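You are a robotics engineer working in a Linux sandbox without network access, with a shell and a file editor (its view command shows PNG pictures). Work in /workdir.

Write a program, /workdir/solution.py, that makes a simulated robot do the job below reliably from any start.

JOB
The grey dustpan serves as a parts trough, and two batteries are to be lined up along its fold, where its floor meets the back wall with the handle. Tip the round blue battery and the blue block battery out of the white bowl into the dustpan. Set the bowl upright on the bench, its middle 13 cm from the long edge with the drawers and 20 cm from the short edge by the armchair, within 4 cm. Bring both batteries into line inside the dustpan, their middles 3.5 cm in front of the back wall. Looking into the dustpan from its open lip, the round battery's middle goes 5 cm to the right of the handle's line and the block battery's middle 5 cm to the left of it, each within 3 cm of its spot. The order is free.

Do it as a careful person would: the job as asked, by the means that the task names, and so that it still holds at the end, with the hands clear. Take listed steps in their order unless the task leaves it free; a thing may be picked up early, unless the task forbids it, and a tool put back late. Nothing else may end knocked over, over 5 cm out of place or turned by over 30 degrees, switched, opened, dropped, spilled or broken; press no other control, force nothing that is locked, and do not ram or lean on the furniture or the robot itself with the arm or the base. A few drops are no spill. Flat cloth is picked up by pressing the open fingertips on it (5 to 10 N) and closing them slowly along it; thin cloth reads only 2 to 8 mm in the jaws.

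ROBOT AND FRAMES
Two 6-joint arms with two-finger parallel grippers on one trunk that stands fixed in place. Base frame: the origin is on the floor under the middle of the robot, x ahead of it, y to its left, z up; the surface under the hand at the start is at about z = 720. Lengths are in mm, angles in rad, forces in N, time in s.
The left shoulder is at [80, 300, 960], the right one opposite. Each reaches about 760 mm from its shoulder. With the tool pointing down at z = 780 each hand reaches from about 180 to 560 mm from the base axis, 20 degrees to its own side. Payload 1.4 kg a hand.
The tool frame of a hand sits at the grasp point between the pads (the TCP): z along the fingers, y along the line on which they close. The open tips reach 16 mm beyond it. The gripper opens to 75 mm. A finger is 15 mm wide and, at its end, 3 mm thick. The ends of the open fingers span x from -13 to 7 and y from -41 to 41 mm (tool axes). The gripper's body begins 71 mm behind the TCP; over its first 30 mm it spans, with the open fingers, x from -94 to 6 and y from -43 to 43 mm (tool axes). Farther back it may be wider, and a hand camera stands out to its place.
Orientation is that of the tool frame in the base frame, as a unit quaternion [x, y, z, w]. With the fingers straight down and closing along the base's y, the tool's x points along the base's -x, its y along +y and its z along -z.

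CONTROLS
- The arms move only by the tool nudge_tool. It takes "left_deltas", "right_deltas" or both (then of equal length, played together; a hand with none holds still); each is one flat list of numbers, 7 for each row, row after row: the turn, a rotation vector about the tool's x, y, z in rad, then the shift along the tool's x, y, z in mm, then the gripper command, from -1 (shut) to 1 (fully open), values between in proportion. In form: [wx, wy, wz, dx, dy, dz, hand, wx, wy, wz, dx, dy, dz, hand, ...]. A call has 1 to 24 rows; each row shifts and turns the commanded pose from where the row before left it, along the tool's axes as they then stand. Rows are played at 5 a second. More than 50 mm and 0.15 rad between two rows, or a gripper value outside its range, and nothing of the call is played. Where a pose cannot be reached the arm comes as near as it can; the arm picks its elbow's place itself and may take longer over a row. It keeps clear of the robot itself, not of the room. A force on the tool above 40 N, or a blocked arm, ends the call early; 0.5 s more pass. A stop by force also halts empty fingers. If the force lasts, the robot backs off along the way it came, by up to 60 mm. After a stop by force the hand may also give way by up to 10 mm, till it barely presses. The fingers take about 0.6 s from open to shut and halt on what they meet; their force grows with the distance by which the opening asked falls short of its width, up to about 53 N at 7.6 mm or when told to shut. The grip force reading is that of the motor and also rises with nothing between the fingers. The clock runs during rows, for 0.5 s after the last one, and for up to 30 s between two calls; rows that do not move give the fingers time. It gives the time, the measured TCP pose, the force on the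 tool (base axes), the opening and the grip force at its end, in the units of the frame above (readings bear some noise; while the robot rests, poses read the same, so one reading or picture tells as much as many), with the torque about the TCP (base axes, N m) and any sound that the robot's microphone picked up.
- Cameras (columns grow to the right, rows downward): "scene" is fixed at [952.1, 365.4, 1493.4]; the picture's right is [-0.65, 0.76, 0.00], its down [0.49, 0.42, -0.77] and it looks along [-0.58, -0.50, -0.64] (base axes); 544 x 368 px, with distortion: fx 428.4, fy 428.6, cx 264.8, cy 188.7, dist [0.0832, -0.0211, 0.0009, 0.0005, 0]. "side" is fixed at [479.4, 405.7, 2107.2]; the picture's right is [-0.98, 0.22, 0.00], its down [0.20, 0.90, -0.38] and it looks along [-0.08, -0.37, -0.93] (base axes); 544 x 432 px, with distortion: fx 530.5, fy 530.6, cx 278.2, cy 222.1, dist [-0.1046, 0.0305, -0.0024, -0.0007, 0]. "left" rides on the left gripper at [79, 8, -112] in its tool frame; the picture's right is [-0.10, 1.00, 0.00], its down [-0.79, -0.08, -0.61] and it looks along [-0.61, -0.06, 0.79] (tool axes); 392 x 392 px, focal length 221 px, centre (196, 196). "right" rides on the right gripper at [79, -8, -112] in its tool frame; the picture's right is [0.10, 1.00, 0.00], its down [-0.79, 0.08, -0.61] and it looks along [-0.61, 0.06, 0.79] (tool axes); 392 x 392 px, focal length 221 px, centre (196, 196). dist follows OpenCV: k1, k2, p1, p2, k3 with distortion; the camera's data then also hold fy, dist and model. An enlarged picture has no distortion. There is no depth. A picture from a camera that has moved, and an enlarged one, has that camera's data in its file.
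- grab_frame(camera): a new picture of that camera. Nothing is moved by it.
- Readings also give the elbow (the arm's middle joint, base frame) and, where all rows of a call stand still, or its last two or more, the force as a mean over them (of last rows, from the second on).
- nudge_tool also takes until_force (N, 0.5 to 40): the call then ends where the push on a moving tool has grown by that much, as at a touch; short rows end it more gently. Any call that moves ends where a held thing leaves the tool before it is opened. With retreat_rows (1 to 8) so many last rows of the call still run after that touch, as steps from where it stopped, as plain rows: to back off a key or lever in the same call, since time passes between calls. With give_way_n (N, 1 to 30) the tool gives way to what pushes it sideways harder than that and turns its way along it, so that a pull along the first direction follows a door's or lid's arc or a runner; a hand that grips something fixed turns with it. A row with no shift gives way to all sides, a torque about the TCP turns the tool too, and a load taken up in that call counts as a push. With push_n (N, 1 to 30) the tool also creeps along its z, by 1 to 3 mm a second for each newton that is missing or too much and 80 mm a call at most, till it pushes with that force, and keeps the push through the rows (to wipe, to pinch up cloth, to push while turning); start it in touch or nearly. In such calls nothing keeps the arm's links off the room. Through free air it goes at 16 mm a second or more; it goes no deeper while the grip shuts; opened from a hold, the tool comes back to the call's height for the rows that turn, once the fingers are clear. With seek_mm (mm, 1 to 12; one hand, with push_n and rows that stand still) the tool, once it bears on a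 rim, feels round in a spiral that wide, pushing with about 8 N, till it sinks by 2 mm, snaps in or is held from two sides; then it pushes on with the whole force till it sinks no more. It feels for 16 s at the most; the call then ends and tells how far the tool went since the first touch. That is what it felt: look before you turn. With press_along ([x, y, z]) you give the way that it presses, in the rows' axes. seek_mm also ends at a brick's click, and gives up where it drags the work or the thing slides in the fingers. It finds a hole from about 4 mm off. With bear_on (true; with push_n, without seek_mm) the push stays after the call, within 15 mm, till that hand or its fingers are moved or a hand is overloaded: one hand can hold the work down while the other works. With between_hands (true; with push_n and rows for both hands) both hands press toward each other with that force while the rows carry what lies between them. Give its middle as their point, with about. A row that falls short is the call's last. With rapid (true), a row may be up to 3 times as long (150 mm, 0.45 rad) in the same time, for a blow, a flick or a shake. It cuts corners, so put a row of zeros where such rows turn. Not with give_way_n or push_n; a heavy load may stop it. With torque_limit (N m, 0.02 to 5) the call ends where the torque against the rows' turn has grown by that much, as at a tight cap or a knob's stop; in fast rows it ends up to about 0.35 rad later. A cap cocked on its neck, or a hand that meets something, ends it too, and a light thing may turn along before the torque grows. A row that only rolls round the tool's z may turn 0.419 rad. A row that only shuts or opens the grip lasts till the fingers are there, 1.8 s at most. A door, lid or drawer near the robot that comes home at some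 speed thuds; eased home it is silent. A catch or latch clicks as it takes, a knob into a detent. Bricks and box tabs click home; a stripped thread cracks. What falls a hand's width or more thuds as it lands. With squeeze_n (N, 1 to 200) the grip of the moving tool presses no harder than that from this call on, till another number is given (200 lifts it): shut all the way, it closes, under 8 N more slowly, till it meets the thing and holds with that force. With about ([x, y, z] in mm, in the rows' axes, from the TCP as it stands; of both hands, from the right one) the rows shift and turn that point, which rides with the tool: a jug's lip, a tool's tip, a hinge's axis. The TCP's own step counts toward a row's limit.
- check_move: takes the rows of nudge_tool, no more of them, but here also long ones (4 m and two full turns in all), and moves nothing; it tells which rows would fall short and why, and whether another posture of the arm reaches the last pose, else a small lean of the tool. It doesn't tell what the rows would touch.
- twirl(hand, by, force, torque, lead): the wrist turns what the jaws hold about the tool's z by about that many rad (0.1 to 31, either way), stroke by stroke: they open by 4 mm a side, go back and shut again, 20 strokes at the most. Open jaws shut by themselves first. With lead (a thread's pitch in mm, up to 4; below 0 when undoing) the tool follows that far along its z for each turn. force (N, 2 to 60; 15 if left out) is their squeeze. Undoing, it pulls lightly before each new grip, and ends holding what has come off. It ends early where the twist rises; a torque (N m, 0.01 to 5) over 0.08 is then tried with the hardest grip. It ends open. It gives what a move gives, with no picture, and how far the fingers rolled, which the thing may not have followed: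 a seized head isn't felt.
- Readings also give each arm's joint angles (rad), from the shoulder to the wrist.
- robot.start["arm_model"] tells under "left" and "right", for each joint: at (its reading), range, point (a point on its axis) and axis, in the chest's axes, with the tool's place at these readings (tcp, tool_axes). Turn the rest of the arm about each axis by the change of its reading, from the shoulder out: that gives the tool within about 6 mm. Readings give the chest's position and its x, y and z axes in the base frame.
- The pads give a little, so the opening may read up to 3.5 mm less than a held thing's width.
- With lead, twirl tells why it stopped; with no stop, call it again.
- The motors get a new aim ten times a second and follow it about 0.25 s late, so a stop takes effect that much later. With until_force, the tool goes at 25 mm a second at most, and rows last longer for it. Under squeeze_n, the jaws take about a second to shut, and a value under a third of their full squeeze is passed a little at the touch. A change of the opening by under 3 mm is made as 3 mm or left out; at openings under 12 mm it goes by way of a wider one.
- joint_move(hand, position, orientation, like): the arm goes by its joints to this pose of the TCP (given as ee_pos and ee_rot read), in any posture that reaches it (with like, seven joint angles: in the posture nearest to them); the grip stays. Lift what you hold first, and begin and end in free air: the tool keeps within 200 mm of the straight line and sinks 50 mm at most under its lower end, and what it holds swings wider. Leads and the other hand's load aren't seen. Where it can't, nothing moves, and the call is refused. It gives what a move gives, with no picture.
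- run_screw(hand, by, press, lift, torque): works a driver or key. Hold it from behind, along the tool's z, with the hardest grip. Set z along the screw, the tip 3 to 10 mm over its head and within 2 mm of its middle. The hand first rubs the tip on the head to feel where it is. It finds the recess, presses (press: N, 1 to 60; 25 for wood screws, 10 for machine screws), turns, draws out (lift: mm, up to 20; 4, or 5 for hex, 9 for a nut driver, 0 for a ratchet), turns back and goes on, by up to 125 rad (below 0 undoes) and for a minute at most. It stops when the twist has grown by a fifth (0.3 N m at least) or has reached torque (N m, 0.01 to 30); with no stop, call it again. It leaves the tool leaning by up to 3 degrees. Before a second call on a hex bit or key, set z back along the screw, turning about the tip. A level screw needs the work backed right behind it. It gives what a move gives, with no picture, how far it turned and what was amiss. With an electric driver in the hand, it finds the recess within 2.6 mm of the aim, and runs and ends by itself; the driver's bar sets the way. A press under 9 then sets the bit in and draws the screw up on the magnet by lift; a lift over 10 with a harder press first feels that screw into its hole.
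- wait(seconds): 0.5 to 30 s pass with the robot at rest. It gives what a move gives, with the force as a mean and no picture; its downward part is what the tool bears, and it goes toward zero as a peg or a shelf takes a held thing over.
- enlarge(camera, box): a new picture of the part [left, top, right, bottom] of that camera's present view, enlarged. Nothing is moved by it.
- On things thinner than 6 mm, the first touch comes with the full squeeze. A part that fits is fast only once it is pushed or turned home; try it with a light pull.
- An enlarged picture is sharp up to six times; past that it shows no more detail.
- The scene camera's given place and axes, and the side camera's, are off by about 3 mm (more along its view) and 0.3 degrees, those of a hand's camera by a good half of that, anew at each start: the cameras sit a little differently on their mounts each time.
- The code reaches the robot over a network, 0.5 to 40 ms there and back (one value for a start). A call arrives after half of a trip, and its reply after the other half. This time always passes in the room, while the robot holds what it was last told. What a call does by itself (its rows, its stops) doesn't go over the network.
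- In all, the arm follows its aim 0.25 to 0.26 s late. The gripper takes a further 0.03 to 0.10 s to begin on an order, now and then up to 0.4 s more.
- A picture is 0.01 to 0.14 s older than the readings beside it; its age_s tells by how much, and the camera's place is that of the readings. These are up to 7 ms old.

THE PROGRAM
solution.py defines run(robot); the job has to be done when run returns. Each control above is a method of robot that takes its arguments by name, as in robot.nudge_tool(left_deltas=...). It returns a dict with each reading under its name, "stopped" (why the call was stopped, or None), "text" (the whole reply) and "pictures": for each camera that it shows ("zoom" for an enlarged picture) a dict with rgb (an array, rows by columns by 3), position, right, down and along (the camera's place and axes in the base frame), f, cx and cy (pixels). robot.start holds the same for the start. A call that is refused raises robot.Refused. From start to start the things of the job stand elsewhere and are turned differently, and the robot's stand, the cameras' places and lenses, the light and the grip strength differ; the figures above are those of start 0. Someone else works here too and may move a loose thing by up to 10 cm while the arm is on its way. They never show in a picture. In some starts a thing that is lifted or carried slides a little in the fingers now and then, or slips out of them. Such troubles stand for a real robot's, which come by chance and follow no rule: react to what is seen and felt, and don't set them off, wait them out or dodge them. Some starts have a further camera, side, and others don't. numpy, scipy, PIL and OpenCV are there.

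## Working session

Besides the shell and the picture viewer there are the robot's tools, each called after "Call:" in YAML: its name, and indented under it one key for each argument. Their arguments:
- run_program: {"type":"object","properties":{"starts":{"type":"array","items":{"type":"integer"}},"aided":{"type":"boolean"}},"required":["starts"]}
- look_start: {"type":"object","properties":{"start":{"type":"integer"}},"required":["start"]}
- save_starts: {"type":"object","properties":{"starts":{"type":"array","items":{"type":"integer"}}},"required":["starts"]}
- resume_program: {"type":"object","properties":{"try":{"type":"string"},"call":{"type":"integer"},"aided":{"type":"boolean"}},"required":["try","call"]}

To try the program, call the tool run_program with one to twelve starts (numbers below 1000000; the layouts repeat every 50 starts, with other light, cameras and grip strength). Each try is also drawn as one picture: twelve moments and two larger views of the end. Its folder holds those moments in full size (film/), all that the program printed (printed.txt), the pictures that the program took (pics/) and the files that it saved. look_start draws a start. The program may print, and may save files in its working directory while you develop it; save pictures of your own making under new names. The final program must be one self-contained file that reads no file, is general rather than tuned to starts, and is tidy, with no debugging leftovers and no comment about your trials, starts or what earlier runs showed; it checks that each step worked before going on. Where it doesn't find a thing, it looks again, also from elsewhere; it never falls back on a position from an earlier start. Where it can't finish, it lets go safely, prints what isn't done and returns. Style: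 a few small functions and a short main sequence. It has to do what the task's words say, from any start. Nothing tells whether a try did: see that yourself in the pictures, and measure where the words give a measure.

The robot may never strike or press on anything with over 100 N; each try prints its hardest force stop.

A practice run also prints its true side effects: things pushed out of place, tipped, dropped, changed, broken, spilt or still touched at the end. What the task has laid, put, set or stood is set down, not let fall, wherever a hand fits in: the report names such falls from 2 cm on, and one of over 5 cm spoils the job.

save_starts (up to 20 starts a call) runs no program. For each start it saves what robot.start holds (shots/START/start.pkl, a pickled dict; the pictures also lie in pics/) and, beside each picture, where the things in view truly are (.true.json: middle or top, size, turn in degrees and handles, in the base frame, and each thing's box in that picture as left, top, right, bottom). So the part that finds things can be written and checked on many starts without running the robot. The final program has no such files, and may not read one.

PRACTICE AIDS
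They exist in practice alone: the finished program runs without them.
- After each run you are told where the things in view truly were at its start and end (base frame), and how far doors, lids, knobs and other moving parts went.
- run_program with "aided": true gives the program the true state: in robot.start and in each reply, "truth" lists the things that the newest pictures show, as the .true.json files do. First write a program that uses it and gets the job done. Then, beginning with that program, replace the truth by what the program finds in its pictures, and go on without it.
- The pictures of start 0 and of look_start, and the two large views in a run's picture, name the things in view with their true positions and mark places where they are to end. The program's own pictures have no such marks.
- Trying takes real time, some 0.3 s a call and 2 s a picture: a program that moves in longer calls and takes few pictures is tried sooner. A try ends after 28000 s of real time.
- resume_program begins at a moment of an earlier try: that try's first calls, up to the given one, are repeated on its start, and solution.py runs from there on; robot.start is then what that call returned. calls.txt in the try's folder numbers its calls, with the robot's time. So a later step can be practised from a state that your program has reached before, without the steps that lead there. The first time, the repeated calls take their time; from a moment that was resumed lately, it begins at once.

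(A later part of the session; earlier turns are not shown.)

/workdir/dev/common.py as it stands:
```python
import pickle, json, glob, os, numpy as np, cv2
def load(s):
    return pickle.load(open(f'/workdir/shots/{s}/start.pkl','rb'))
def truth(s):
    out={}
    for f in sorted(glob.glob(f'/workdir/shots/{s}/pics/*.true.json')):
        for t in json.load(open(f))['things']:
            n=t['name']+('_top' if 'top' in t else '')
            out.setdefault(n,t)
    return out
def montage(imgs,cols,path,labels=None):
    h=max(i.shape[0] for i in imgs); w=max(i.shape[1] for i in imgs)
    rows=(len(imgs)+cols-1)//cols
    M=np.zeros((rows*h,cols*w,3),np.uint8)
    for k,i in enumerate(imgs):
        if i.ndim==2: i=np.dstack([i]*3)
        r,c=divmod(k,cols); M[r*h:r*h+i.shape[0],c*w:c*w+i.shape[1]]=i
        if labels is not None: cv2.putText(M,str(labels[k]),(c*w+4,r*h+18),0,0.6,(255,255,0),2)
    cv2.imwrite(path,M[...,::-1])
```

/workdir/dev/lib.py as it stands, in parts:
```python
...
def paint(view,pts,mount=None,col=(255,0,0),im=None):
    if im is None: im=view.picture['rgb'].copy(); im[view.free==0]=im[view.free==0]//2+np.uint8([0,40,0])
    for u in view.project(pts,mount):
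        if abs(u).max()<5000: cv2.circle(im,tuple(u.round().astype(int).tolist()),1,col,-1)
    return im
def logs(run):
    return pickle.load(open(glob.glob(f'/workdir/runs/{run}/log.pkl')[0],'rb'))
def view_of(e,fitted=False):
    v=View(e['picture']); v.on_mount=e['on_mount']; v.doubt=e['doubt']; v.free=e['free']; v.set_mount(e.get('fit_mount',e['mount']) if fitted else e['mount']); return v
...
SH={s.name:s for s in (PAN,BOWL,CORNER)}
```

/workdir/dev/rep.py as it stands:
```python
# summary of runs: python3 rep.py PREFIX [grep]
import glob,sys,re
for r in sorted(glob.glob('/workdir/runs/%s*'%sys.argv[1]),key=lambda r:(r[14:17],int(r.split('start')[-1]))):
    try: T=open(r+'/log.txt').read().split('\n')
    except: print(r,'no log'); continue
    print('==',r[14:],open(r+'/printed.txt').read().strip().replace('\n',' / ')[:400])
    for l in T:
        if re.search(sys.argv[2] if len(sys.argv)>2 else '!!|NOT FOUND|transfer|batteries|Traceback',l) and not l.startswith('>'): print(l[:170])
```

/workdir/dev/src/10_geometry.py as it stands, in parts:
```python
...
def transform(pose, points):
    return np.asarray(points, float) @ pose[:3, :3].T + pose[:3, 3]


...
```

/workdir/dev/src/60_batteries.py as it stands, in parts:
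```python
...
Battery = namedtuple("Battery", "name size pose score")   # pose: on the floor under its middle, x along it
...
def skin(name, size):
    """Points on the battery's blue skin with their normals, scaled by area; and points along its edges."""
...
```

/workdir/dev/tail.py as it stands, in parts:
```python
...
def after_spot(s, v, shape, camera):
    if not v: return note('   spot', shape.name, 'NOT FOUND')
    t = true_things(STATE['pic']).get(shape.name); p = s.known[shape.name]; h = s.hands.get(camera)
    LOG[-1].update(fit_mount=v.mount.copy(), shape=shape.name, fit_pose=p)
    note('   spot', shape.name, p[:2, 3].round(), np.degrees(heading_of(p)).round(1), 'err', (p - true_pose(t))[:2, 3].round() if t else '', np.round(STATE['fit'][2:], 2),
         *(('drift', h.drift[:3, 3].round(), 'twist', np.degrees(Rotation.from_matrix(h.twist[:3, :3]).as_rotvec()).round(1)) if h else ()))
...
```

Call:
run_program:
  starts: [7,10,11,12,13,14,15,16]
  aided: true

```text
start 7: the program ran to its end; ended at 342 s after 260 calls; force stops 0; side effects: none; picture: runs/011_start7/film.png
truly, at the start (base frame, mm): bowl middle [477.0, 109.0, 751.0], turned -180.0 degrees; dustpan middle [427.0, -202.0, 752.0], turned 92.0 degrees; aa battery middle [477.0, 89.0, 732.0], turned -180.0 degrees; dustpan top [426.0, -164.0, 725.0], turned 92.0 degrees; block battery middle [477.0, 124.0, 749.0], turned -180.0 degrees; speaker panel middle [642.0, -340.0, 732.0], turned -102.0 degrees; middle bench drawer middle [498.0, -295.0, 586.0], slid to 0.0 (shut 0.0, open 330.0); speaker cabinet middle [715.0, -158.0, 760.0], turned -122.0 degrees; jar lid middle [786.0, -248.0, 786.0], turned -90.0 degrees; jar middle [786.0, -248.0, 754.0], turned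 -90.0 degrees; towel middle [703.0, -41.0, 730.0], its own corners [[802.0, 46.0, 724.0], [819.0, -102.0, 723.0], [607.0, -127.0, 723.0], [583.0, -28.0, 724.0]], 43% lying open; nail brush middle [390.0, -720.0, 737.0], turned -105.0 degrees
truly, at the end (base frame, mm): bowl middle [448.0, 298.0, 751.0], turned -151.0 degrees; dustpan middle [427.0, -202.0, 752.0], turned 92.0 degrees; aa battery middle [377.0, -212.0, 730.0], turned -177.0 degrees; dustpan top [426.0, -164.0, 725.0], turned 92.0 degrees; block battery middle [474.0, -206.0, 732.0], turned -88.0 degrees; speaker panel middle [642.0, -340.0, 732.0], turned -102.0 degrees; middle bench drawer middle [498.0, -295.0, 586.0], slid to 0.0 (shut 0.0, open 330.0)
truly, parts that move: middle bench drawer slides from 0 (shut) to 330 (open) mm: 0 at the start, 0 to 0 on the way, 0 at the end; left bench drawer slides from 0 (shut) to 330 (open) mm: 0 at the start, 0 to 0 on the way, 0 at the end

start 10: the program ran to its end; ended at 238 s after 180 calls; force stops 0; side effects: none; picture: runs/011_start10/film.png
truly, at the start (base frame, mm): bowl middle [459.0, 116.0, 751.0], turned 103.0 degrees; dustpan middle [460.0, -258.0, 752.0], turned 90.0 degrees; aa battery middle [439.0, 112.0, 732.0], turned 103.0 degrees; dustpan top [460.0, -220.0, 725.0], turned 90.0 degrees; block battery middle [474.0, 119.0, 749.0], turned 103.0 degrees; left bench drawer middle [498.0, 168.0, 586.0], slid to 0.0 (shut 0.0, open 330.0); speaker housing middle [778.0, 155.0, 733.0], turned -150.0 degrees
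truly, at the end (base frame, mm): bowl middle [446.0, 276.0, 751.0], turned 103.0 degrees; dustpan middle [460.0, -259.0, 752.0], turned 90.0 degrees; aa battery middle [408.0, -265.0, 730.0], turned 2.0 degrees; dustpan top [460.0, -221.0, 725.0], turned 90.0 degrees; block battery middle [508.0, -266.0, 732.0], turned 90.0 degrees; speaker panel middle [642.0, -340.0, 732.0], turned -102.0 degrees; middle bench drawer middle [498.0, -295.0, 586.0], slid to 0.0 (shut 0.0, open 330.0)
truly, parts that move: left bench drawer slides from 0 (shut) to 330 (open) mm: 0 at the start, 0 to 0 on the way, 0 at the end; middle bench drawer slides from 0 (shut) to 330 (open) mm: 0 at the start, 0 to 0 on the way, 0 at the end

start 11: the program ran to its end; ended at 283 s after 221 calls; force stops 0; side effects: none; picture: runs/011_start11/film.png
truly, at the start (base frame, mm): bowl middle [395.0, 69.0, 751.0], turned 97.0 degrees; dustpan middle [460.0, -308.0, 752.0], turned 90.0 degrees; aa battery middle [375.0, 67.0, 732.0], turned 97.0 degrees; dustpan top [460.0, -270.0, 725.0], turned 90.0 degrees; block battery middle [410.0, 71.0, 749.0], turned 97.0 degrees
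truly, at the end (base frame, mm): bowl middle [447.0, 238.0, 751.0], turned 80.0 degrees; dustpan middle [458.0, -309.0, 752.0], turned 90.0 degrees; aa battery middle [416.0, -317.0, 731.0], turned 1.0 degrees; dustpan top [458.0, -271.0, 725.0], turned 90.0 degrees; block battery middle [509.0, -315.0, 732.0], turned -90.0 degrees; speaker panel middle [642.0, -390.0, 732.0], turned -102.0 degrees; middle bench drawer middle [498.0, -345.0, 586.0], slid to 0.0 (shut 0.0, open 330.0)
truly, parts that move: middle bench drawer slides from 0 (shut) to 330 (open) mm: 0 at the start, 0 to 0 on the way, 0 at the end; left bench drawer slides from 0 (shut) to 330 (open) mm: 0 at the start, 0 to 0 on the way, 0 at the end
tip_batteries: the bowl is no longer where it was

start 12: the program ran to its end; ended at 323 s after 249 calls; force stops 0; side effects: none; picture: runs/011_start12/film.png
truly, at the start (base frame, mm): bowl middle [456.0, 46.0, 751.0], turned 119.0 degrees; dustpan middle [510.0, -258.0, 752.0], turned 90.0 degrees; aa battery middle [438.0, 36.0, 732.0], turned 119.0 degrees; dustpan top [510.0, -220.0, 725.0], turned 90.0 degrees; block battery middle [469.0, 53.0, 749.0], turned 119.0 degrees; left bench drawer middle [548.0, 168.0, 586.0], slid to 0.0 (shut 0.0, open 330.0)
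truly, at the end (base frame, mm): bowl middle [509.0, 274.0, 751.0], turned 120.0 degrees; dustpan middle [511.0, -259.0, 752.0], turned 90.0 degrees; aa battery middle [462.0, -273.0, 730.0], turned -1.0 degrees; dustpan top [511.0, -221.0, 725.0], turned 90.0 degrees; block battery middle [555.0, -265.0, 732.0], turned -90.0 degrees
truly, parts that move: left bench drawer slides from 0 (shut) to 330 (open) mm: 0 at the start, 0 to 0 on the way, 0 at the end; middle bench drawer slides from 0 (shut) to 330 (open) mm: 0 at the start, 0 to 0 on the way, 0 at the end
line_up: the block battery is no longer where it was

start 13: the program ran to its end; ended at 95 s after 98 calls; force stops 0; side effects: none; picture: runs/011_start13/film.png
truly, at the start (base frame, mm): bowl middle [402.0, 80.0, 751.0], turned -96.0 degrees; dustpan middle [460.0, -258.0, 752.0], turned 90.0 degrees; aa battery middle [422.0, 77.0, 732.0], turned -96.0 degrees; dustpan top [460.0, -220.0, 725.0], turned 90.0 degrees; block battery middle [387.0, 82.0, 749.0], turned -96.0 degrees
truly, at the end (base frame, mm): bowl middle [453.0, 281.0, 751.0], turned -93.0 degrees; dustpan middle [460.0, -258.0, 752.0], turned 90.0 degrees; aa battery middle [477.0, 284.0, 733.0], turned -87.0 degrees; dustpan top [460.0, -220.0, 725.0], turned 90.0 degrees; block battery middle [444.0, 290.0, 734.0], turned -93.0 degrees; speaker panel middle [642.0, -340.0, 732.0], turned -102.0 degrees; middle bench drawer middle [498.0, -295.0, 586.0], slid to 0.0 (shut 0.0, open 330.0)
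truly, parts that move: middle bench drawer slides from 0 (shut) to 330 (open) mm: 0 at the start, 0 to 0 on the way, 0 at the end; left bench drawer slides from 0 (shut) to 330 (open) mm: 0 at the start, 0 to 0 on the way, 0 at the end
line_up: a battery is not to be seen
line_up: a battery is not to be seen
line_up: a battery is not to be seen
line_up: there is no room to grip a battery
line_up: a battery is not to be seen
line_up: a battery is not to be seen
line_up: a battery is not to be seen
line_up: a battery is not to be seen
line_up: a battery is not to be seen
line_up: a battery is not to be seen
Not done: line up

start 14: the program ran to its end; ended at 268 s after 211 calls; force stops 0; side effects: none; picture: runs/011_start14/film.png
truly, at the start (base frame, mm): bowl middle [383.0, 53.0, 751.0], turned -173.0 degrees; dustpan middle [410.0, -308.0, 752.0], turned 90.0 degrees; aa battery middle [385.0, 33.0, 732.0], turned -173.0 degrees; dustpan top [410.0, -270.0, 725.0], turned 90.0 degrees; block battery middle [381.0, 68.0, 749.0], turned -173.0 degrees
truly, at the end (base frame, mm): bowl middle [413.0, 233.0, 751.0], turned -169.0 degrees; dustpan middle [411.0, -308.0, 752.0], turned 90.0 degrees; aa battery middle [358.0, -313.0, 731.0], turned 0.0 degrees; dustpan top [411.0, -271.0, 725.0], turned 90.0 degrees; block battery middle [457.0, -314.0, 732.0], turned -90.0 degrees; speaker panel middle [592.0, -390.0, 732.0], turned -102.0 degrees; middle bench drawer middle [448.0, -345.0, 586.0], slid to 0.0 (shut 0.0, open 330.0); speaker cabinet middle [665.0, -208.0, 760.0], turned -122.0 degrees
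truly, parts that move: middle bench drawer slides from 0 (shut) to 330 (open) mm: 0 at the start, 0 to 0 on the way, 0 at the end; left bench drawer slides from 0 (shut) to 330 (open) mm: 0 at the start, 0 to 0 on the way, 0 at the end

start 15: the program ran to its end; ended at 222 s after 171 calls; force stops 0; side effects: none; picture: runs/011_start15/film.png
truly, at the start (base frame, mm): bowl middle [422.0, 69.0, 751.0], turned 159.0 degrees; dustpan middle [460.0, -308.0, 752.0], turned 90.0 degrees; aa battery middle [415.0, 50.0, 732.0], turned 159.0 degrees; dustpan top [460.0, -270.0, 725.0], turned 90.0 degrees; block battery middle [427.0, 83.0, 749.0], turned 159.0 degrees
truly, at the end (base frame, mm): bowl middle [456.0, 230.0, 751.0], turned 149.0 degrees; dustpan middle [460.0, -308.0, 752.0], turned 90.0 degrees; aa battery middle [413.0, -321.0, 731.0], turned 0.0 degrees; dustpan top [460.0, -270.0, 725.0], turned 90.0 degrees; block battery middle [510.0, -318.0, 732.0], turned 91.0 degrees; speaker panel middle [642.0, -390.0, 732.0], turned -102.0 degrees; middle bench drawer middle [498.0, -345.0, 586.0], slid to 0.0 (shut 0.0, open 330.0)
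truly, parts that move: middle bench drawer slides from 0 (shut) to 330 (open) mm: 0 at the start, 0 to 0 on the way, 0 at the end; left bench drawer slides from 0 (shut) to 330 (open) mm: 0 at the start, 0 to 0 on the way, 0 at the end

start 16: the program ran to its end; ended at 240 s after 174 calls; force stops 0; side effects: none; picture: runs/011_start16/film.png
truly, at the start (base frame, mm): bowl middle [470.0, 108.0, 751.0], turned -106.0 degrees; dustpan middle [510.0, -208.0, 752.0], turned 90.0 degrees; aa battery middle [489.0, 102.0, 732.0], turned -106.0 degrees; dustpan top [510.0, -170.0, 725.0], turned 90.0 degrees; block battery middle [456.0, 112.0, 749.0], turned -106.0 degrees; speaker panel middle [692.0, -290.0, 732.0], turned -102.0 degrees; middle bench drawer middle [548.0, -245.0, 586.0], slid to 0.0 (shut 0.0, open 330.0); nail brush middle [440.0, -670.0, 737.0], turned -105.0 degrees; speaker cabinet middle [765.0, -108.0, 760.0], turned -122.0 degrees; sponge middle [550.0, -680.0, 736.0]
truly, at the end (base frame, mm): bowl middle [505.0, 330.0, 751.0], turned -54.0 degrees; dustpan middle [510.0, -208.0, 752.0], turned 90.0 degrees; aa battery middle [456.0, -217.0, 731.0], turned 0.0 degrees; dustpan top [510.0, -170.0, 725.0], turned 90.0 degrees; block battery middle [560.0, -215.0, 732.0], turned -89.0 degrees
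truly, parts that move: middle bench drawer slides from 0 (shut) to 330 (open) mm: 0 at the start, 0 to 0 on the way, 0 at the end; left bench drawer slides from 0 (shut) to 330 (open) mm: 0 at the start, 0 to 0 on the way, 0 at the end
tip_batteries: the right hand is held back
```

```bash
cd /workdir && python3 dev/rep.py 011 'transfer|batteries|watch' | grep -v "^   batt.*xx" | cut -c1-130 | grep -v "watch right none" | head -120; grep -E "look|spot" runs/011_start11/log.txt | head -16 | cut -c1-140
```

```text
== 011_start7 
   watch scene [ 2. -0.] [0.94 0.79 7.  ]
   watch side [-1.  2.] [0.97 0.79 7.01]
   watch scene [ 2. -1.] [0.93 0.72 7.32]
   watch side [-1.  3.] [0.94 0.31 7.12]
   batteries block 18 (48,4|-85) s=943 round 14 (33,28|-160) s=423 true aa[32 28 10] bl[46  1 18]
   transfer block w 26 o 37 room 4 merit 8.8 lean 0.00 -> (90,-50|-90) n 6 h 25
   batteries block 18 (90,-43|73) s=1032 round 14 (31,32|-161) s=470 true aa[31 33 11] bl[ 90 -44  13]
   transfer block w 48 o 68 room 7 merit 18.5 lean 0.00 -> (35,-50|89) n 6 h 11
   batteries block 18 (38,-47|-90) s=1167 round 14 (32,33|-161) s=494 true aa[31 33 11] bl[ 38 -47  12]
   transfer round w 14 o 34 room 7 merit 12.4 lean 0.00 -> (90,50|89) n 19 h 11
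   batteries block 18 (37,-47|-90) s=1176 round 14 (87,42|91) s=468 true aa[89 44 11] bl[ 38 -47  12]
   transfer round w 50 o 70 room 7 merit 18.5 lean 0.00 -> (35,50|-90) n 30 h 11
   batteries block 18 (35,-47|-90) s=1158 round 14 (33,50|-88) s=518 true aa[35 50 10] bl[ 38 -47  12]
== 011_start10 
   watch scene [4. 6.] [0.94 0.83 5.47]
   watch side [2. 5.] [0.97 0.85 7.55]
   watch scene [4. 4.] [0.93 0.38 5.48]
   watch side [2. 5.] [0.95 0.46 7.62]
   batteries block 18 (75,1|-9) s=1243 round 14 (95,-66|24) s=398 true aa[ 93 -65  11] bl[70  2 12]
   transfer block w 48 o 68 room 7 merit 18.5 lean 0.00 -> (35,-50|89) n 18 h 11
   batteries block 18 (36,-49|-89) s=1322 round 14 (93,-68|24) s=400 true aa[ 93 -65  11] bl[ 36 -48  12]
   transfer round w 50 o 70 room 5 merit 13.9 lean 0.30 -> (35,50|89) n 14 h 11
   batteries block 18 (36,-49|-89) s=1326 round 14 (37,50|89) s=421 true aa[37 52 10] bl[ 36 -48  12]
== 011_start11 tip_batteries: the bowl is no longer where it was
   watch scene [-14.  -2.] [0.9  0.84 5.95]
   watch side [-10.   0.] [0.97 0.89 6.75]
   watch scene [-13.   0.] [0.87 0.52 6.02]
   watch side [-10.  -7.] [0.9  0.38 6.76]
   batteries block 18 (94,9|-16) s=1283 round 14 (11,-27|95) s=253 true aa[ 11 -26  10] bl[91 11 13]
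   transfer block w 26 o 46 room 7 merit 13.4 lean 0.00 -> (90,-50|-90) n 14 h 11
   batteries block 18 (94,-53|-91) s=1380 round 14 (10,-27|92) s=271 true aa[ 11 -26  10] bl[ 95 -49  13]
   transfer round w 50 o 70 room 0 merit 9.7 lean 0.40 -> (35,50|89) n 6 h 11
   batteries block 18 (96,-52|-92) s=1365 round 14 (35,41|90) s=434 true aa[35 42 10] bl[ 96 -49  13]
   transfer block w 48 o 68 room 7 merit 18.5 lean 0.00 -> (35,-50|-90) n 6 h 11
   batteries block 18 (38,-55|-89) s=1307 round 14 (36,41|91) s=427 true aa[35 42 11] bl[ 37 -51  12]
== 011_start12 line_up: the block battery is no longer where it was
   watch scene [-2.  2.] [0.95 0.77 6.07]
   watch side [ 4. -0.] [0.96 0.88 7.67]
   watch scene [-1.  3.] [0.94 0.49 6.19]
   watch side [4. 1.] [0.94 0.56 7.74]
   batteries block 18 (73,3|-19) s=1315 round 14 (8,-51|-89) s=212 true aa[ 10 -39  10] bl[72  5 12]
   transfer block w 26 o 46 room 7 merit 12.5 lean 0.30 -> (90,-50|-90) n 14 h 11
   batteries block 18 (91,-49|-89) s=1384 round 14 (10,-41|90) s=335 true aa[ 10 -38  10] bl[ 90 -46  13]
   transfer round w 50 o 70 room 1 merit 10.4 lean 0.40 -> (35,50|89) n 7 h 11
   batteries block 18 (92,-49|-89) s=1370 round 14 (31,48|88) s=486 true aa[29 49 10] bl[ 90 -45  13]
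   transfer block w 48 o 68 room 7 merit 17.5 lean 0.00 -> (35,-50|89) n 32 h 11
   batteries block 18 (105,35|-91) s=1380 round 14 (32,48|88) s=517 true aa[29 49 10] bl[103  38  13]
   transfer block w 48 o 68 room 7 merit 18.5 lean 0.00 -> (35,-50|-90) n 8 h 11
   batteries block 18 (35,-48|-89) s=1298 round 14 (28,48|88) s=517 true aa[29 49 10] bl[ 37 -44  12]
== 011_start13 line_up: a battery is not to be seen / line_up: a battery is not to be seen / line_up: a battery is not to be seen 
   batteries block 26 (57,-187|-83) s=294 round 14 (5,-158|-8) s=226 true aa[585 -17  13] bl[591  16  14]
== 011_start14 
   watch scene [ -0. -13.] [0.92 0.85 5.87]
   watch side [-1. -7.] [0.95 0.87 7.9 ]
   watch scene [  2. -13.] [0.92 0.52 6.01]
   watch side [ 1. -4.] [0.93 0.52 7.98]
   batteries block 18 (60,-18|-4) s=1277 round 14 (90,-26|83) s=481 true aa[ 88 -24  11] bl[ 57 -16  12]
   transfer round w 50 o 70 room 6 merit 18.0 lean 0.00 -> (35,50|89) n 7 h 28
   batteries block 18 (58,-18|-2) s=1272 round 14 (39,52|90) s=461 true aa[38 53 11] bl[ 56 -16  12]
   transfer block w 26 o 46 room 7 merit 13.4 lean 0.00 -> (90,-50|-90) n 16 h 11
   batteries block 18 (95,-48|-89) s=1368 round 14 (39,52|89) s=472 true aa[38 53 11] bl[ 94 -44  13]
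   transfer block w 48 o 68 room 7 merit 18.5 lean 0.00 -> (35,-50|-90) n 6 h 11
   batteries block 18 (38,-49|-88) s=1310 round 14 (38,53|90) s=465 true aa[38 53 11] bl[ 37 -46  12]
== 011_start15 
   watch scene [-1. -1.] [0.88 0.84 6.02]
   watch side [ 1. -0.] [0.97 0.86 6.32]
   watch scene [ 1. -1.] [0.87 0.57 6.14]
   watch side [1. 1.] [0.95 0.5  6.39]
   batteries block 18 (84,-18|0) s=1313 round 14 (114,8|97) s=584 true aa[113  10  11] bl[ 79 -15  12]
   transfer round w 50 o 70 room 5 merit 15.2 lean 0.00 -> (35,50|89) n 7 h 11
   batteries block 18 (82,-16|0) s=1278 round 14 (30,45|91) s=526 true aa[30 47 11] bl[ 79 -15  12]
   transfer block w 48 o 68 room 7 merit 18.5 lean 0.00 -> (35,-50|89) n 17 h 11
   batteries block 18 (32,-50|-90) s=1303 round 14 (29,46|90) s=516 true aa[30 47 11] bl[ 33 -50  12]
== 011_start16 tip_batteries: the right hand is held back
   watch scene [-7. -1.] [0.96 0.78 6.35]
   watch side [-4. -2.] [0.96 0.86 6.84]
   watch scene [-7. -0.] [0.91 0.64 6.54]
   watch side [ -3. -11.] [0.95 0.35 6.88]
   batteries block 18 (78,-8|-35) s=1373 round 14 (103,17|122) s=461 true aa[105  18  11] bl[81 -8 12]
   transfer round w 50 o 70 room 7 merit 18.5 lean 0.00 -> (35,50|89) n 9 h 19
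   batteries block 18 (81,-9|-35) s=1351 round 14 (35,53|91) s=337 true aa[34 54 11] bl[81 -8 12]
   transfer block w 48 o 68 room 7 merit 17.9 lean 0.00 -> (35,-50|89) n 24 h 15
   batteries block 18 (40,-59|-88) s=1319 round 14 (37,49|91) s=337 true aa[34 54 11] bl[ 36 -50  12]
#0 look left  t=-1 bow(395,69,751|97,0) dus(460,-308,752|90,0) aa (375,67,732|97,0) blo(410,71,749|97,0)
   spot bench corner [316. 441.] -2.9 err  [ 0.91  0.67 11.45] drift [-0. -0. -0.] twist [-0.7 -1.4 -0.1]
#1 look scene  t=-1 bow(395,69,751|97,0) dus(460,-308,752|90,0) aa (375,67,732|97,0) blo(410,71,749|97,0)
   spot bowl [397.  68.] 0.0 err [ 2. -1.] [0.93 0.88 6.16]
#2 look scene  t=-1 bow(395,69,751|97,0) dus(460,-308,752|90,0) aa (375,67,732|97,0) blo(410,71,749|97,0)
   spot dustpan [ 457. -352.] 90.1 err [-3. -0.] [0.92 0.8  5.96]
#3 look right  t=-1 bow(395,69,751|97,0) dus(460,-308,752|90,0) aa (375,67,732|97,0) blo(410,71,749|97,0)
   spot dustpan [ 471. -351.] 93.3 err [11.  0.] [0.87 0.57 4.93] drift [ 0. -0.  1.] twist [-0.4  0.9 -0.4]
#4 look right  t=-1 bow(395,69,751|97,0) dus(460,-308,752|90,0) aa (375,67,732|97,0) blo(410,71,749|97,0)
   spot bowl [390.  74.] -0.0 err [-5.  5.] [0.82 0.59 4.85] drift [ 0. -0. -1.] twist [ 1.7  1.5 -0.6]
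#5 look right  t=-1 bow(395,69,751|97,0) dus(460,-308,752|90,0) aa (375,67,732|97,0) blo(410,71,749|97,0)
   spot bowl NOT FOUND
#6 look right  t=-1 bow(395,69,751|97,0) dus(460,-308,752|90,0) aa (375,67,732|97,0) blo(410,71,749|97,0)
   spot bowl [391.  73.] -0.0 err [-4.  4.] [0.95 0.72 4.62] drift [ 0. -0.  0.] twist [ 2.   1.8 -0.6]
#7 look right  t=-1 bow(395,69,751|97,0) dus(460,-308,752|90,0) aa (375,67,732|97,0) blo(410,71,749|97,0)
   spot bowl [397.  81.] 0.0 err [ 2. 12.] [0.88 0.61 6.07] drift [ 0.  0. -3.] twist [-1.7  2.5  0.9]
```

```bash
cd /workdir && grep -B9 -A12 "!! " runs/011_start16/log.txt | head -5; grep -n -B12 -A8 "recovered left" runs/011_start16/log.txt | cut -c1-150; grep -E "look|spot|^>" runs/011_start13/log.txt | head -16 | cut -c1-140; grep -B4 -A3 "seen" runs/011_start12/log.txt | grep -v "^      "| cut -c1-150 | head -24
```

```text
70-      r t=74.5 [443.  57. 815.] err [ 1. -0.  3.] [-1. -1. -1.] lag [-3. -4.  1.] F [0. 0. 1.] w 2.4 m 1.19
71-      r t=76.5 [430.  75. 790.] err [-0.  1.  0.] [ 0. -1. -1.] lag [-3. -3.  1.] F [ 0. -1.  2.] w 2.4 m 1.24
72-      r t=77.6 [426.  80. 781.] err [ 1. -0.  2.] [ 0. -1. -0.] lag [-3. -3.  2.] F [ 0. -0.  1.] w 2.4 m 1.25
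73-   carried
74-      r t=78.8 [426.  80. 766.] err [ 7.  6. 11.] [ 1. -2.  0.] lag [ 5.  3. 14.] F [-3. -2.  3.] w 2.4 m 1.24
75-      r t=80.1 [426.  80. 766.] err [ 9.  7. 10.] [ 1. -2.  0.] lag [13. 10. 24.] F [-5. -4.  5.] w 2.4 m 1.22
76-      r t=81.5 [426.  80. 766.] err [8. 7. 9.] [ 1. -2.  0.] lag [22. 18. 33.] F [-3. -1.  5.] w 2.4 m 1.22
77-      r t=82.8 [426.  80. 766.] err [8. 6. 8.] [ 1. -2.  0.] lag [30. 24. 41.] F [-2. -2.  6.] w 2.4 m 1.23
78-      r t=84.3 [426.  80. 753.] err [10. 10. 18.] [ 2. -2.  0.] lag [40. 34. 59.] F [-4. -3. 10.] w 2.4 m 1.21
79-> let_go_of_bowl
80-      open 40 -> 39.4
81-      r t=87.8 [412.  88. 831.] err [-22. -20. -33.] [-4.  6. -0.] lag [ 1. -0. -4.] F [ 3.  2. -1.] w 39.4 m 1.31
82:   recovered left
83-      r t=89.4 [383.  56. 855.] err [-1. -0. -1.] [ 0.  0. -0.] lag [-0. -1. -5.] F [ 1.  2. -1.] w 39.4 m 1.18
84-   recovered right
85-> tip_batteries
86-      open 75 -> 74.5
87-      r t=94.3 [452.  32. 956.] err [-0.  0.  8.] [4. 3. 3.] lag [-1. -0.  4.] F [-6. -4. -2.] w 74.5 m 0.32
88-#12 look right  t=-1 bow(486,83,751|-79,0) dus(510,-208,752|90,0) aa (492,-146,731|32,69) blo(518,-170,732|144,90)
89-   spot bowl [480.  90.] -0.0 err [-6.  7.] [0.85 0.71 5.08] drift [-0.  0. -4.] twist [ 1.9  2.4 -1.3]
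90-      r t=98.0 [ 300. -300.  970.] err [ 1.  3. -2.] [ 1.  1. -1.] lag [0. 3. 1.] F [1. 1. 1.] w 74.5 m 0.27
> survey
#0 look left  t=-1 bow(402,80,751|-96,0) dus(460,-258,752|90,0) aa (422,77,732|-96,0) blo(387,82,749|-96,0)
   spot bench corner [321. 496.] -0.7 err  [ 0.92  0.76 12.84] drift [0. 0. 0.] twist [0.8 2.1 0.2]
#1 look scene  t=-1 bow(402,80,751|-96,0) dus(460,-258,752|90,0) aa (422,77,732|-96,0) blo(387,82,749|-96,0)
   spot bowl [407.  84.] 0.0 err [5. 4.] [0.95 0.87 6.05]
#2 look scene  t=-1 bow(402,80,751|-96,0) dus(460,-258,752|90,0) aa (422,77,732|-96,0) blo(387,82,749|-96,0)
   spot dustpan [ 463. -301.] 89.9 err [ 3. -0.] [0.92 0.82 6.33]
#3 look right  t=-1 bow(402,80,751|-96,0) dus(460,-258,752|90,0) aa (422,77,732|-96,0) blo(387,82,749|-96,0)
   spot dustpan [ 467. -299.] 92.9 err [7. 3.] [0.89 0.62 4.84] drift [-0. -0.  0.] twist [-1.   3.7  0.5]
> tip_batteries
#4 look right  t=-1 bow(402,80,751|-96,0) dus(460,-258,752|90,0) aa (422,77,732|-96,0) blo(387,82,749|-96,0)
   spot bowl [391.  90.] -5.2 err [-11.  10.] [0.94 0.8  4.9 ] drift [-0.  0. -5.] twist [ 4.1  2.8 -1.6]
> put_bowl_away
#5 look left  t=-1 bow(402,80,751|-96,0) dus(460,-258,752|90,0) aa (422,77,732|-96,0) blo(387,82,749|-96,0)
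   spot bench corner [320. 496.] -0.7 err  [ 0.92  0.78 13.19] drift [0. 0. 0.] twist [0.9 2.4 0.2]
#6 look left  t=-1 bow(402,80,751|-96,0) dus(460,-258,752|90,0) aa (422,77,732|-96,0) blo(387,82,749|-96,0)
#22 look right  t=-1 bow(509,274,751|120,0) dus(510,-258,752|90,0) aa (549,-291,730|0,176) blo(505,-229,732|-20,90)
   spot dustpan [ 507. -297.] 88.4 err [-3.  4.] [0.93 0.61 4.54] drift [0. 0. 1.] twist [-2.  -0.2 -0. ]
#23 look right [126, 52, 255, 182] t=-1 bow(509,274,751|120,0) dus(510,-258,752|90,0) aa (549,-291,730|0,176) blo(505,-229,732|-20,90)
   seen block (74,3|-21) s=1311 true aa[ 10 -39  10] bl[72  5 12]
--
#26 look right  t=-1 bow(509,274,751|120,0) dus(511,-258,752|90,0) aa (549,-291,730|0,177) blo(557,-211,733|-90,90)
   spot dustpan NOT FOUND
#27 look right  t=-1 bow(509,274,751|120,0) dus(511,-258,752|90,0) aa (549,-291,730|0,177) blo(557,-211,733|-90,90)
#28 look right [133, 69, 260, 196] t=-1 bow(509,274,751|120,0) dus(511,-258,752|90,0) aa (549,-291,730|0,177) blo(557,-211,733|-90,90)
   seen round (11,-38|90) s=469 true aa[ 10 -38  10] bl[ 90 -46  13]
--
#31 look right  t=-1 bow(509,274,751|120,0) dus(511,-259,752|90,0) aa (462,-273,730|-1,141) blo(473,-199,733|-91,90)
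   spot dustpan [ 512. -303.] 88.2 err [ 1. -1.] [0.75 0.39 5.28] drift [ 0.  0. -2.] twist [-1.7 -0.6  0. ]
#32 look right [143, 69, 264, 190] t=-1 bow(509,274,751|120,0) dus(511,-259,752|90,0) aa (462,-273,730|-1,141) blo(473,-199,733|-91,90)
   seen block (102,-37|-89) s=-917 true aa[29 49 10] bl[103  38  13]
   recovered left
   recovered right
--
#35 look right  t=-1 bow(509,274,751|120,0) dus(511,-259,752|90,0) aa (462,-273,730|-1,141) blo(473,-199,733|-91,90)
   spot dustpan [ 504. -297.] 88.4 err [-7.  5.] [0.91 0.46 5.62] drift [ 0. -0. -1.] twist [-2.4 -0.3 -0.1]
#36 look right [141, 68, 260, 187] t=-1 bow(509,274,751|120,0) dus(511,-259,752|90,0) aa (462,-273,730|-1,141) blo(473,-199,733|-91,90)
   seen block (104,35|-91) s=1426 true aa[29 49 10] bl[103  38  13]
```

```bash
cd /workdir/dev && cat > v3.py <<'EOF'
# python3 v3.py RUN:idx ...  -> a.png ; idx may be 'z' for first zoom
from lib import *
ims=[];lab=[]
for a in sys.argv[1:]:
    r,i=a.split(':'); L=logs(r)
    i=[k for k,e in enumerate(L) if e['box']][int(i[1:] or 0)] if i[0]=='z' else int(i); e=L[i]; v=view_of(e,True)
    im=v.picture['rgb'].copy(); im[v.free==0]=(im[v.free==0]*.7).astype(np.uint8)+np.uint8([0,25,0])
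    if 'shape' in e: im=paint(v,transform(e['fit_pose'],SH[e['shape']].edges[:,:3]),im=im)
    for b in e.get('batteries',[])[-2:]:
        b=Battery(*b); im=paint(v,transform(b.pose,skin(b.name,b.size)[2][:,:3]),im=im,col=(255,255,0) if b.name=='round' else (0,255,0))
    ims.append(cv2.resize(im,(392,392)) if im.shape[0]!=392 else im); lab.append(r.replace('_start','/')+'#%d'%i)
montage(ims,min(4,len(ims)),'a.png',lab)
EOF
python3 v3.py 011_start13:4 011_start11:5 011_start7:z0 011_start7:z1 011_start12:z0 011_start12:26 011_start13:z5 011_start13:z6; sed -n 40,70p ../runs/011_start16/log.txt | cut -c1-140; grep -c . ../runs/011_start13/log.txt; grep -n -A3 "take_battery" ../runs/011_start7/log.txt | head -5;  grep -n "open 0\|seen" ../runs/011_start7/log.txt
```

```text
#8 look right  t=-1 bow(462,102,755|-106,8) dus(510,-208,752|90,0) aa (480,95,734|-106,33) blo(445,105,756|-106,8)
   watch right none
      r t=39.2 [386. 116. 779.] err [-3. -4. -4.] [-1.  1. -0.] lag [ -4.  -9. -18.] F [ 1. -0. -4.] w 3.2 m 1.22
      r t=40.4 [386. 116. 779.] err [-4. -3. -2.] [-1.  1. -0.] lag [ -8. -12. -20.] F [ 3.  2. -3.] w 3.2 m 1.20
      r t=41.5 [386. 116. 779.] err [-1.  0.  0.] [ 0.  0. -0.] lag [ -8. -11. -20.] F [ 5.  7. -5.] w 3.2 m 1.20
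      r t=43.5 [404.  95. 789.] err [-1.  6.  4.] [1. 0. 2.] lag [-10.  -5. -16.] F [-1. -1. -3.] w 2.4 m 1.25
      r t=45.5 [427.  71. 800.] err [-1.  0. -4.] [1. 1. 0.] lag [-10.  -5. -20.] F [ 2.  2. -5.] w 2.4 m 1.28
      r t=47.4 [456.  41. 811.] err [-0.  1.  3.] [1. 1. 0.] lag [-11.  -4. -18.] F [-1.  0. -3.] w 2.4 m 1.24
      r t=49.4 [487.   5. 824.] err [3. 3. 6.] [1. 0. 0.] lag [ -8.  -1. -12.] F [-0.  1. -4.] w 2.4 m 1.11
   carried
#9 look scene  t=-1 bow(517,-55,778|-177,28) dus(510,-208,752|90,0) aa (505,-113,760|149,52) blo(524,-84,754|-175,92)
   watch scene [-7. -0.] [0.91 0.64 6.54]
#10 look side  t=-1 bow(517,-55,778|-177,28) dus(510,-208,752|90,0) aa (505,-113,760|150,52) blo(524,-84,754|-175,92)
   watch side [ -3. -11.] [0.95 0.35 6.88]
#11 look right  t=-1 bow(517,-55,778|-177,28) dus(510,-208,752|90,0) aa (505,-113,760|150,52) blo(524,-84,754|-175,92)
   watch right none
      r t=51.3 [487.   5. 824.] err [2. 0. 3.] [ 1. -0. -0.] lag [-6. -1. -9.] F [ 3.  2. -2.] w 2.4 m 1.12
      r t=53.3 [503. -15. 853.] err [ -3.  -2. -10.] [-1.  0.  1.] lag [ -9.  -3. -19.] F [-0.  0. -4.] w 2.4 m 1.13
      r t=55.2 [518. -40. 874.] err [ 4. -2.  1.] [ 0. -1.  1.] lag [ -6.  -5. -19.] F [ 5.  2. -2.] w 2.4 m 1.11
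      r t=57.2 [523. -85. 897.] err [ 2.  1. -1.] [ 0. -1.  0.] lag [ -3.  -3. -19.] F [ 4.  1. -2.] w 2.4 m 0.93
      r t=59.1 [ 523. -138.  908.] err [ 6.  2. 18.] [ 1. -3.  0.] lag [ 2. -1. -1.] F [ 0. -0.  1.] w 2.4 m 0.56
      r t=60.3 [ 523. -155.  902.] err [ 0.  1. -0.] [ 0. -0. -0.] lag [ 2. -0. -2.] F [-1.  0.  2.] w 2.4 m 0.46
   carried
> set_bowl_down
      r t=62.8 [ 523. -155.  902.] err [-1. -0. -2.] [ 0. -0. -0.] lag [ 1. -0. -3.] F [-2.  1. -1.] w 2.4 m 0.46
      r t=64.8 [521. -98. 906.] err [-6. -2. -9.] [0. 2. 1.] lag [ -4.  -3. -13.] F [-1. -1. -3.] w 2.4 m 0.53
      r t=66.7 [510. -62. 904.] err [-2.  0. -3.] [-1.  1. -0.] lag [ -6.  -2. -16.] F [-0. -0. -4.] w 2.4 m 0.61
      r t=68.6 [495. -27. 889.] err [ 2. -2.  4.] [-1. -0. -0.] lag [ -4.  -4. -12.] F [-2. -1. -3.] w 2.4 m 0.69
      r t=70.6 [477.   6. 869.] err [-1. -1.  2.] [-1. -0. -1.] lag [ -5.  -4. -10.] F [-3. -1. -2.] w 2.4 m 0.84
      r t=72.5 [460.  34. 845.] err [1. 0. 7.] [-0. -0. -1.] lag [-4. -4. -3.] F [-4. -2. -0.] w 2.4 m 1.00
      r t=74.5 [443.  57. 815.] err [ 1. -0.  3.] [-1. -1. -1.] lag [-3. -4.  1.] F [0. 0. 1.] w 2.4 m 1.19
167
125:> take_battery
126-      open 37 -> 36.9
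127-      r t=139.3 [ 426. -199.  860.] err [3. 2. 3.] [-0.  1.  1.] lag [2. 1. 5.] F [-3. -0. -0.] w 36.9 m 0.45
128-      r t=140.7 [ 426. -199.  801.] err [-0.  1.  0.] [ 0. -0. -0.] lag [1. 2. 5.] F [5. 2. 1.] w 36.9 m 0.70
--
29:      open 0 -> 5.2
97:      open 0 -> 3.8
132:   seen block (46,-1|-83) s=1149 true aa[32 28 10] bl[46  1 18]
147:      open 0 -> 25.6
180:   seen block (90,-43|73) s=1199 true aa[31 33 11] bl[ 90 -44  13]
193:      open 0 -> 47.5
232:   seen round (30,36|-159) s=463 true aa[31 33 11] bl[ 38 -47  12]
245:      open 0 -> 13.1
288:   seen round (95,44|88) s=572 true aa[89 44 11] bl[ 38 -47  12]
300:      open 0 -> 49.0
```

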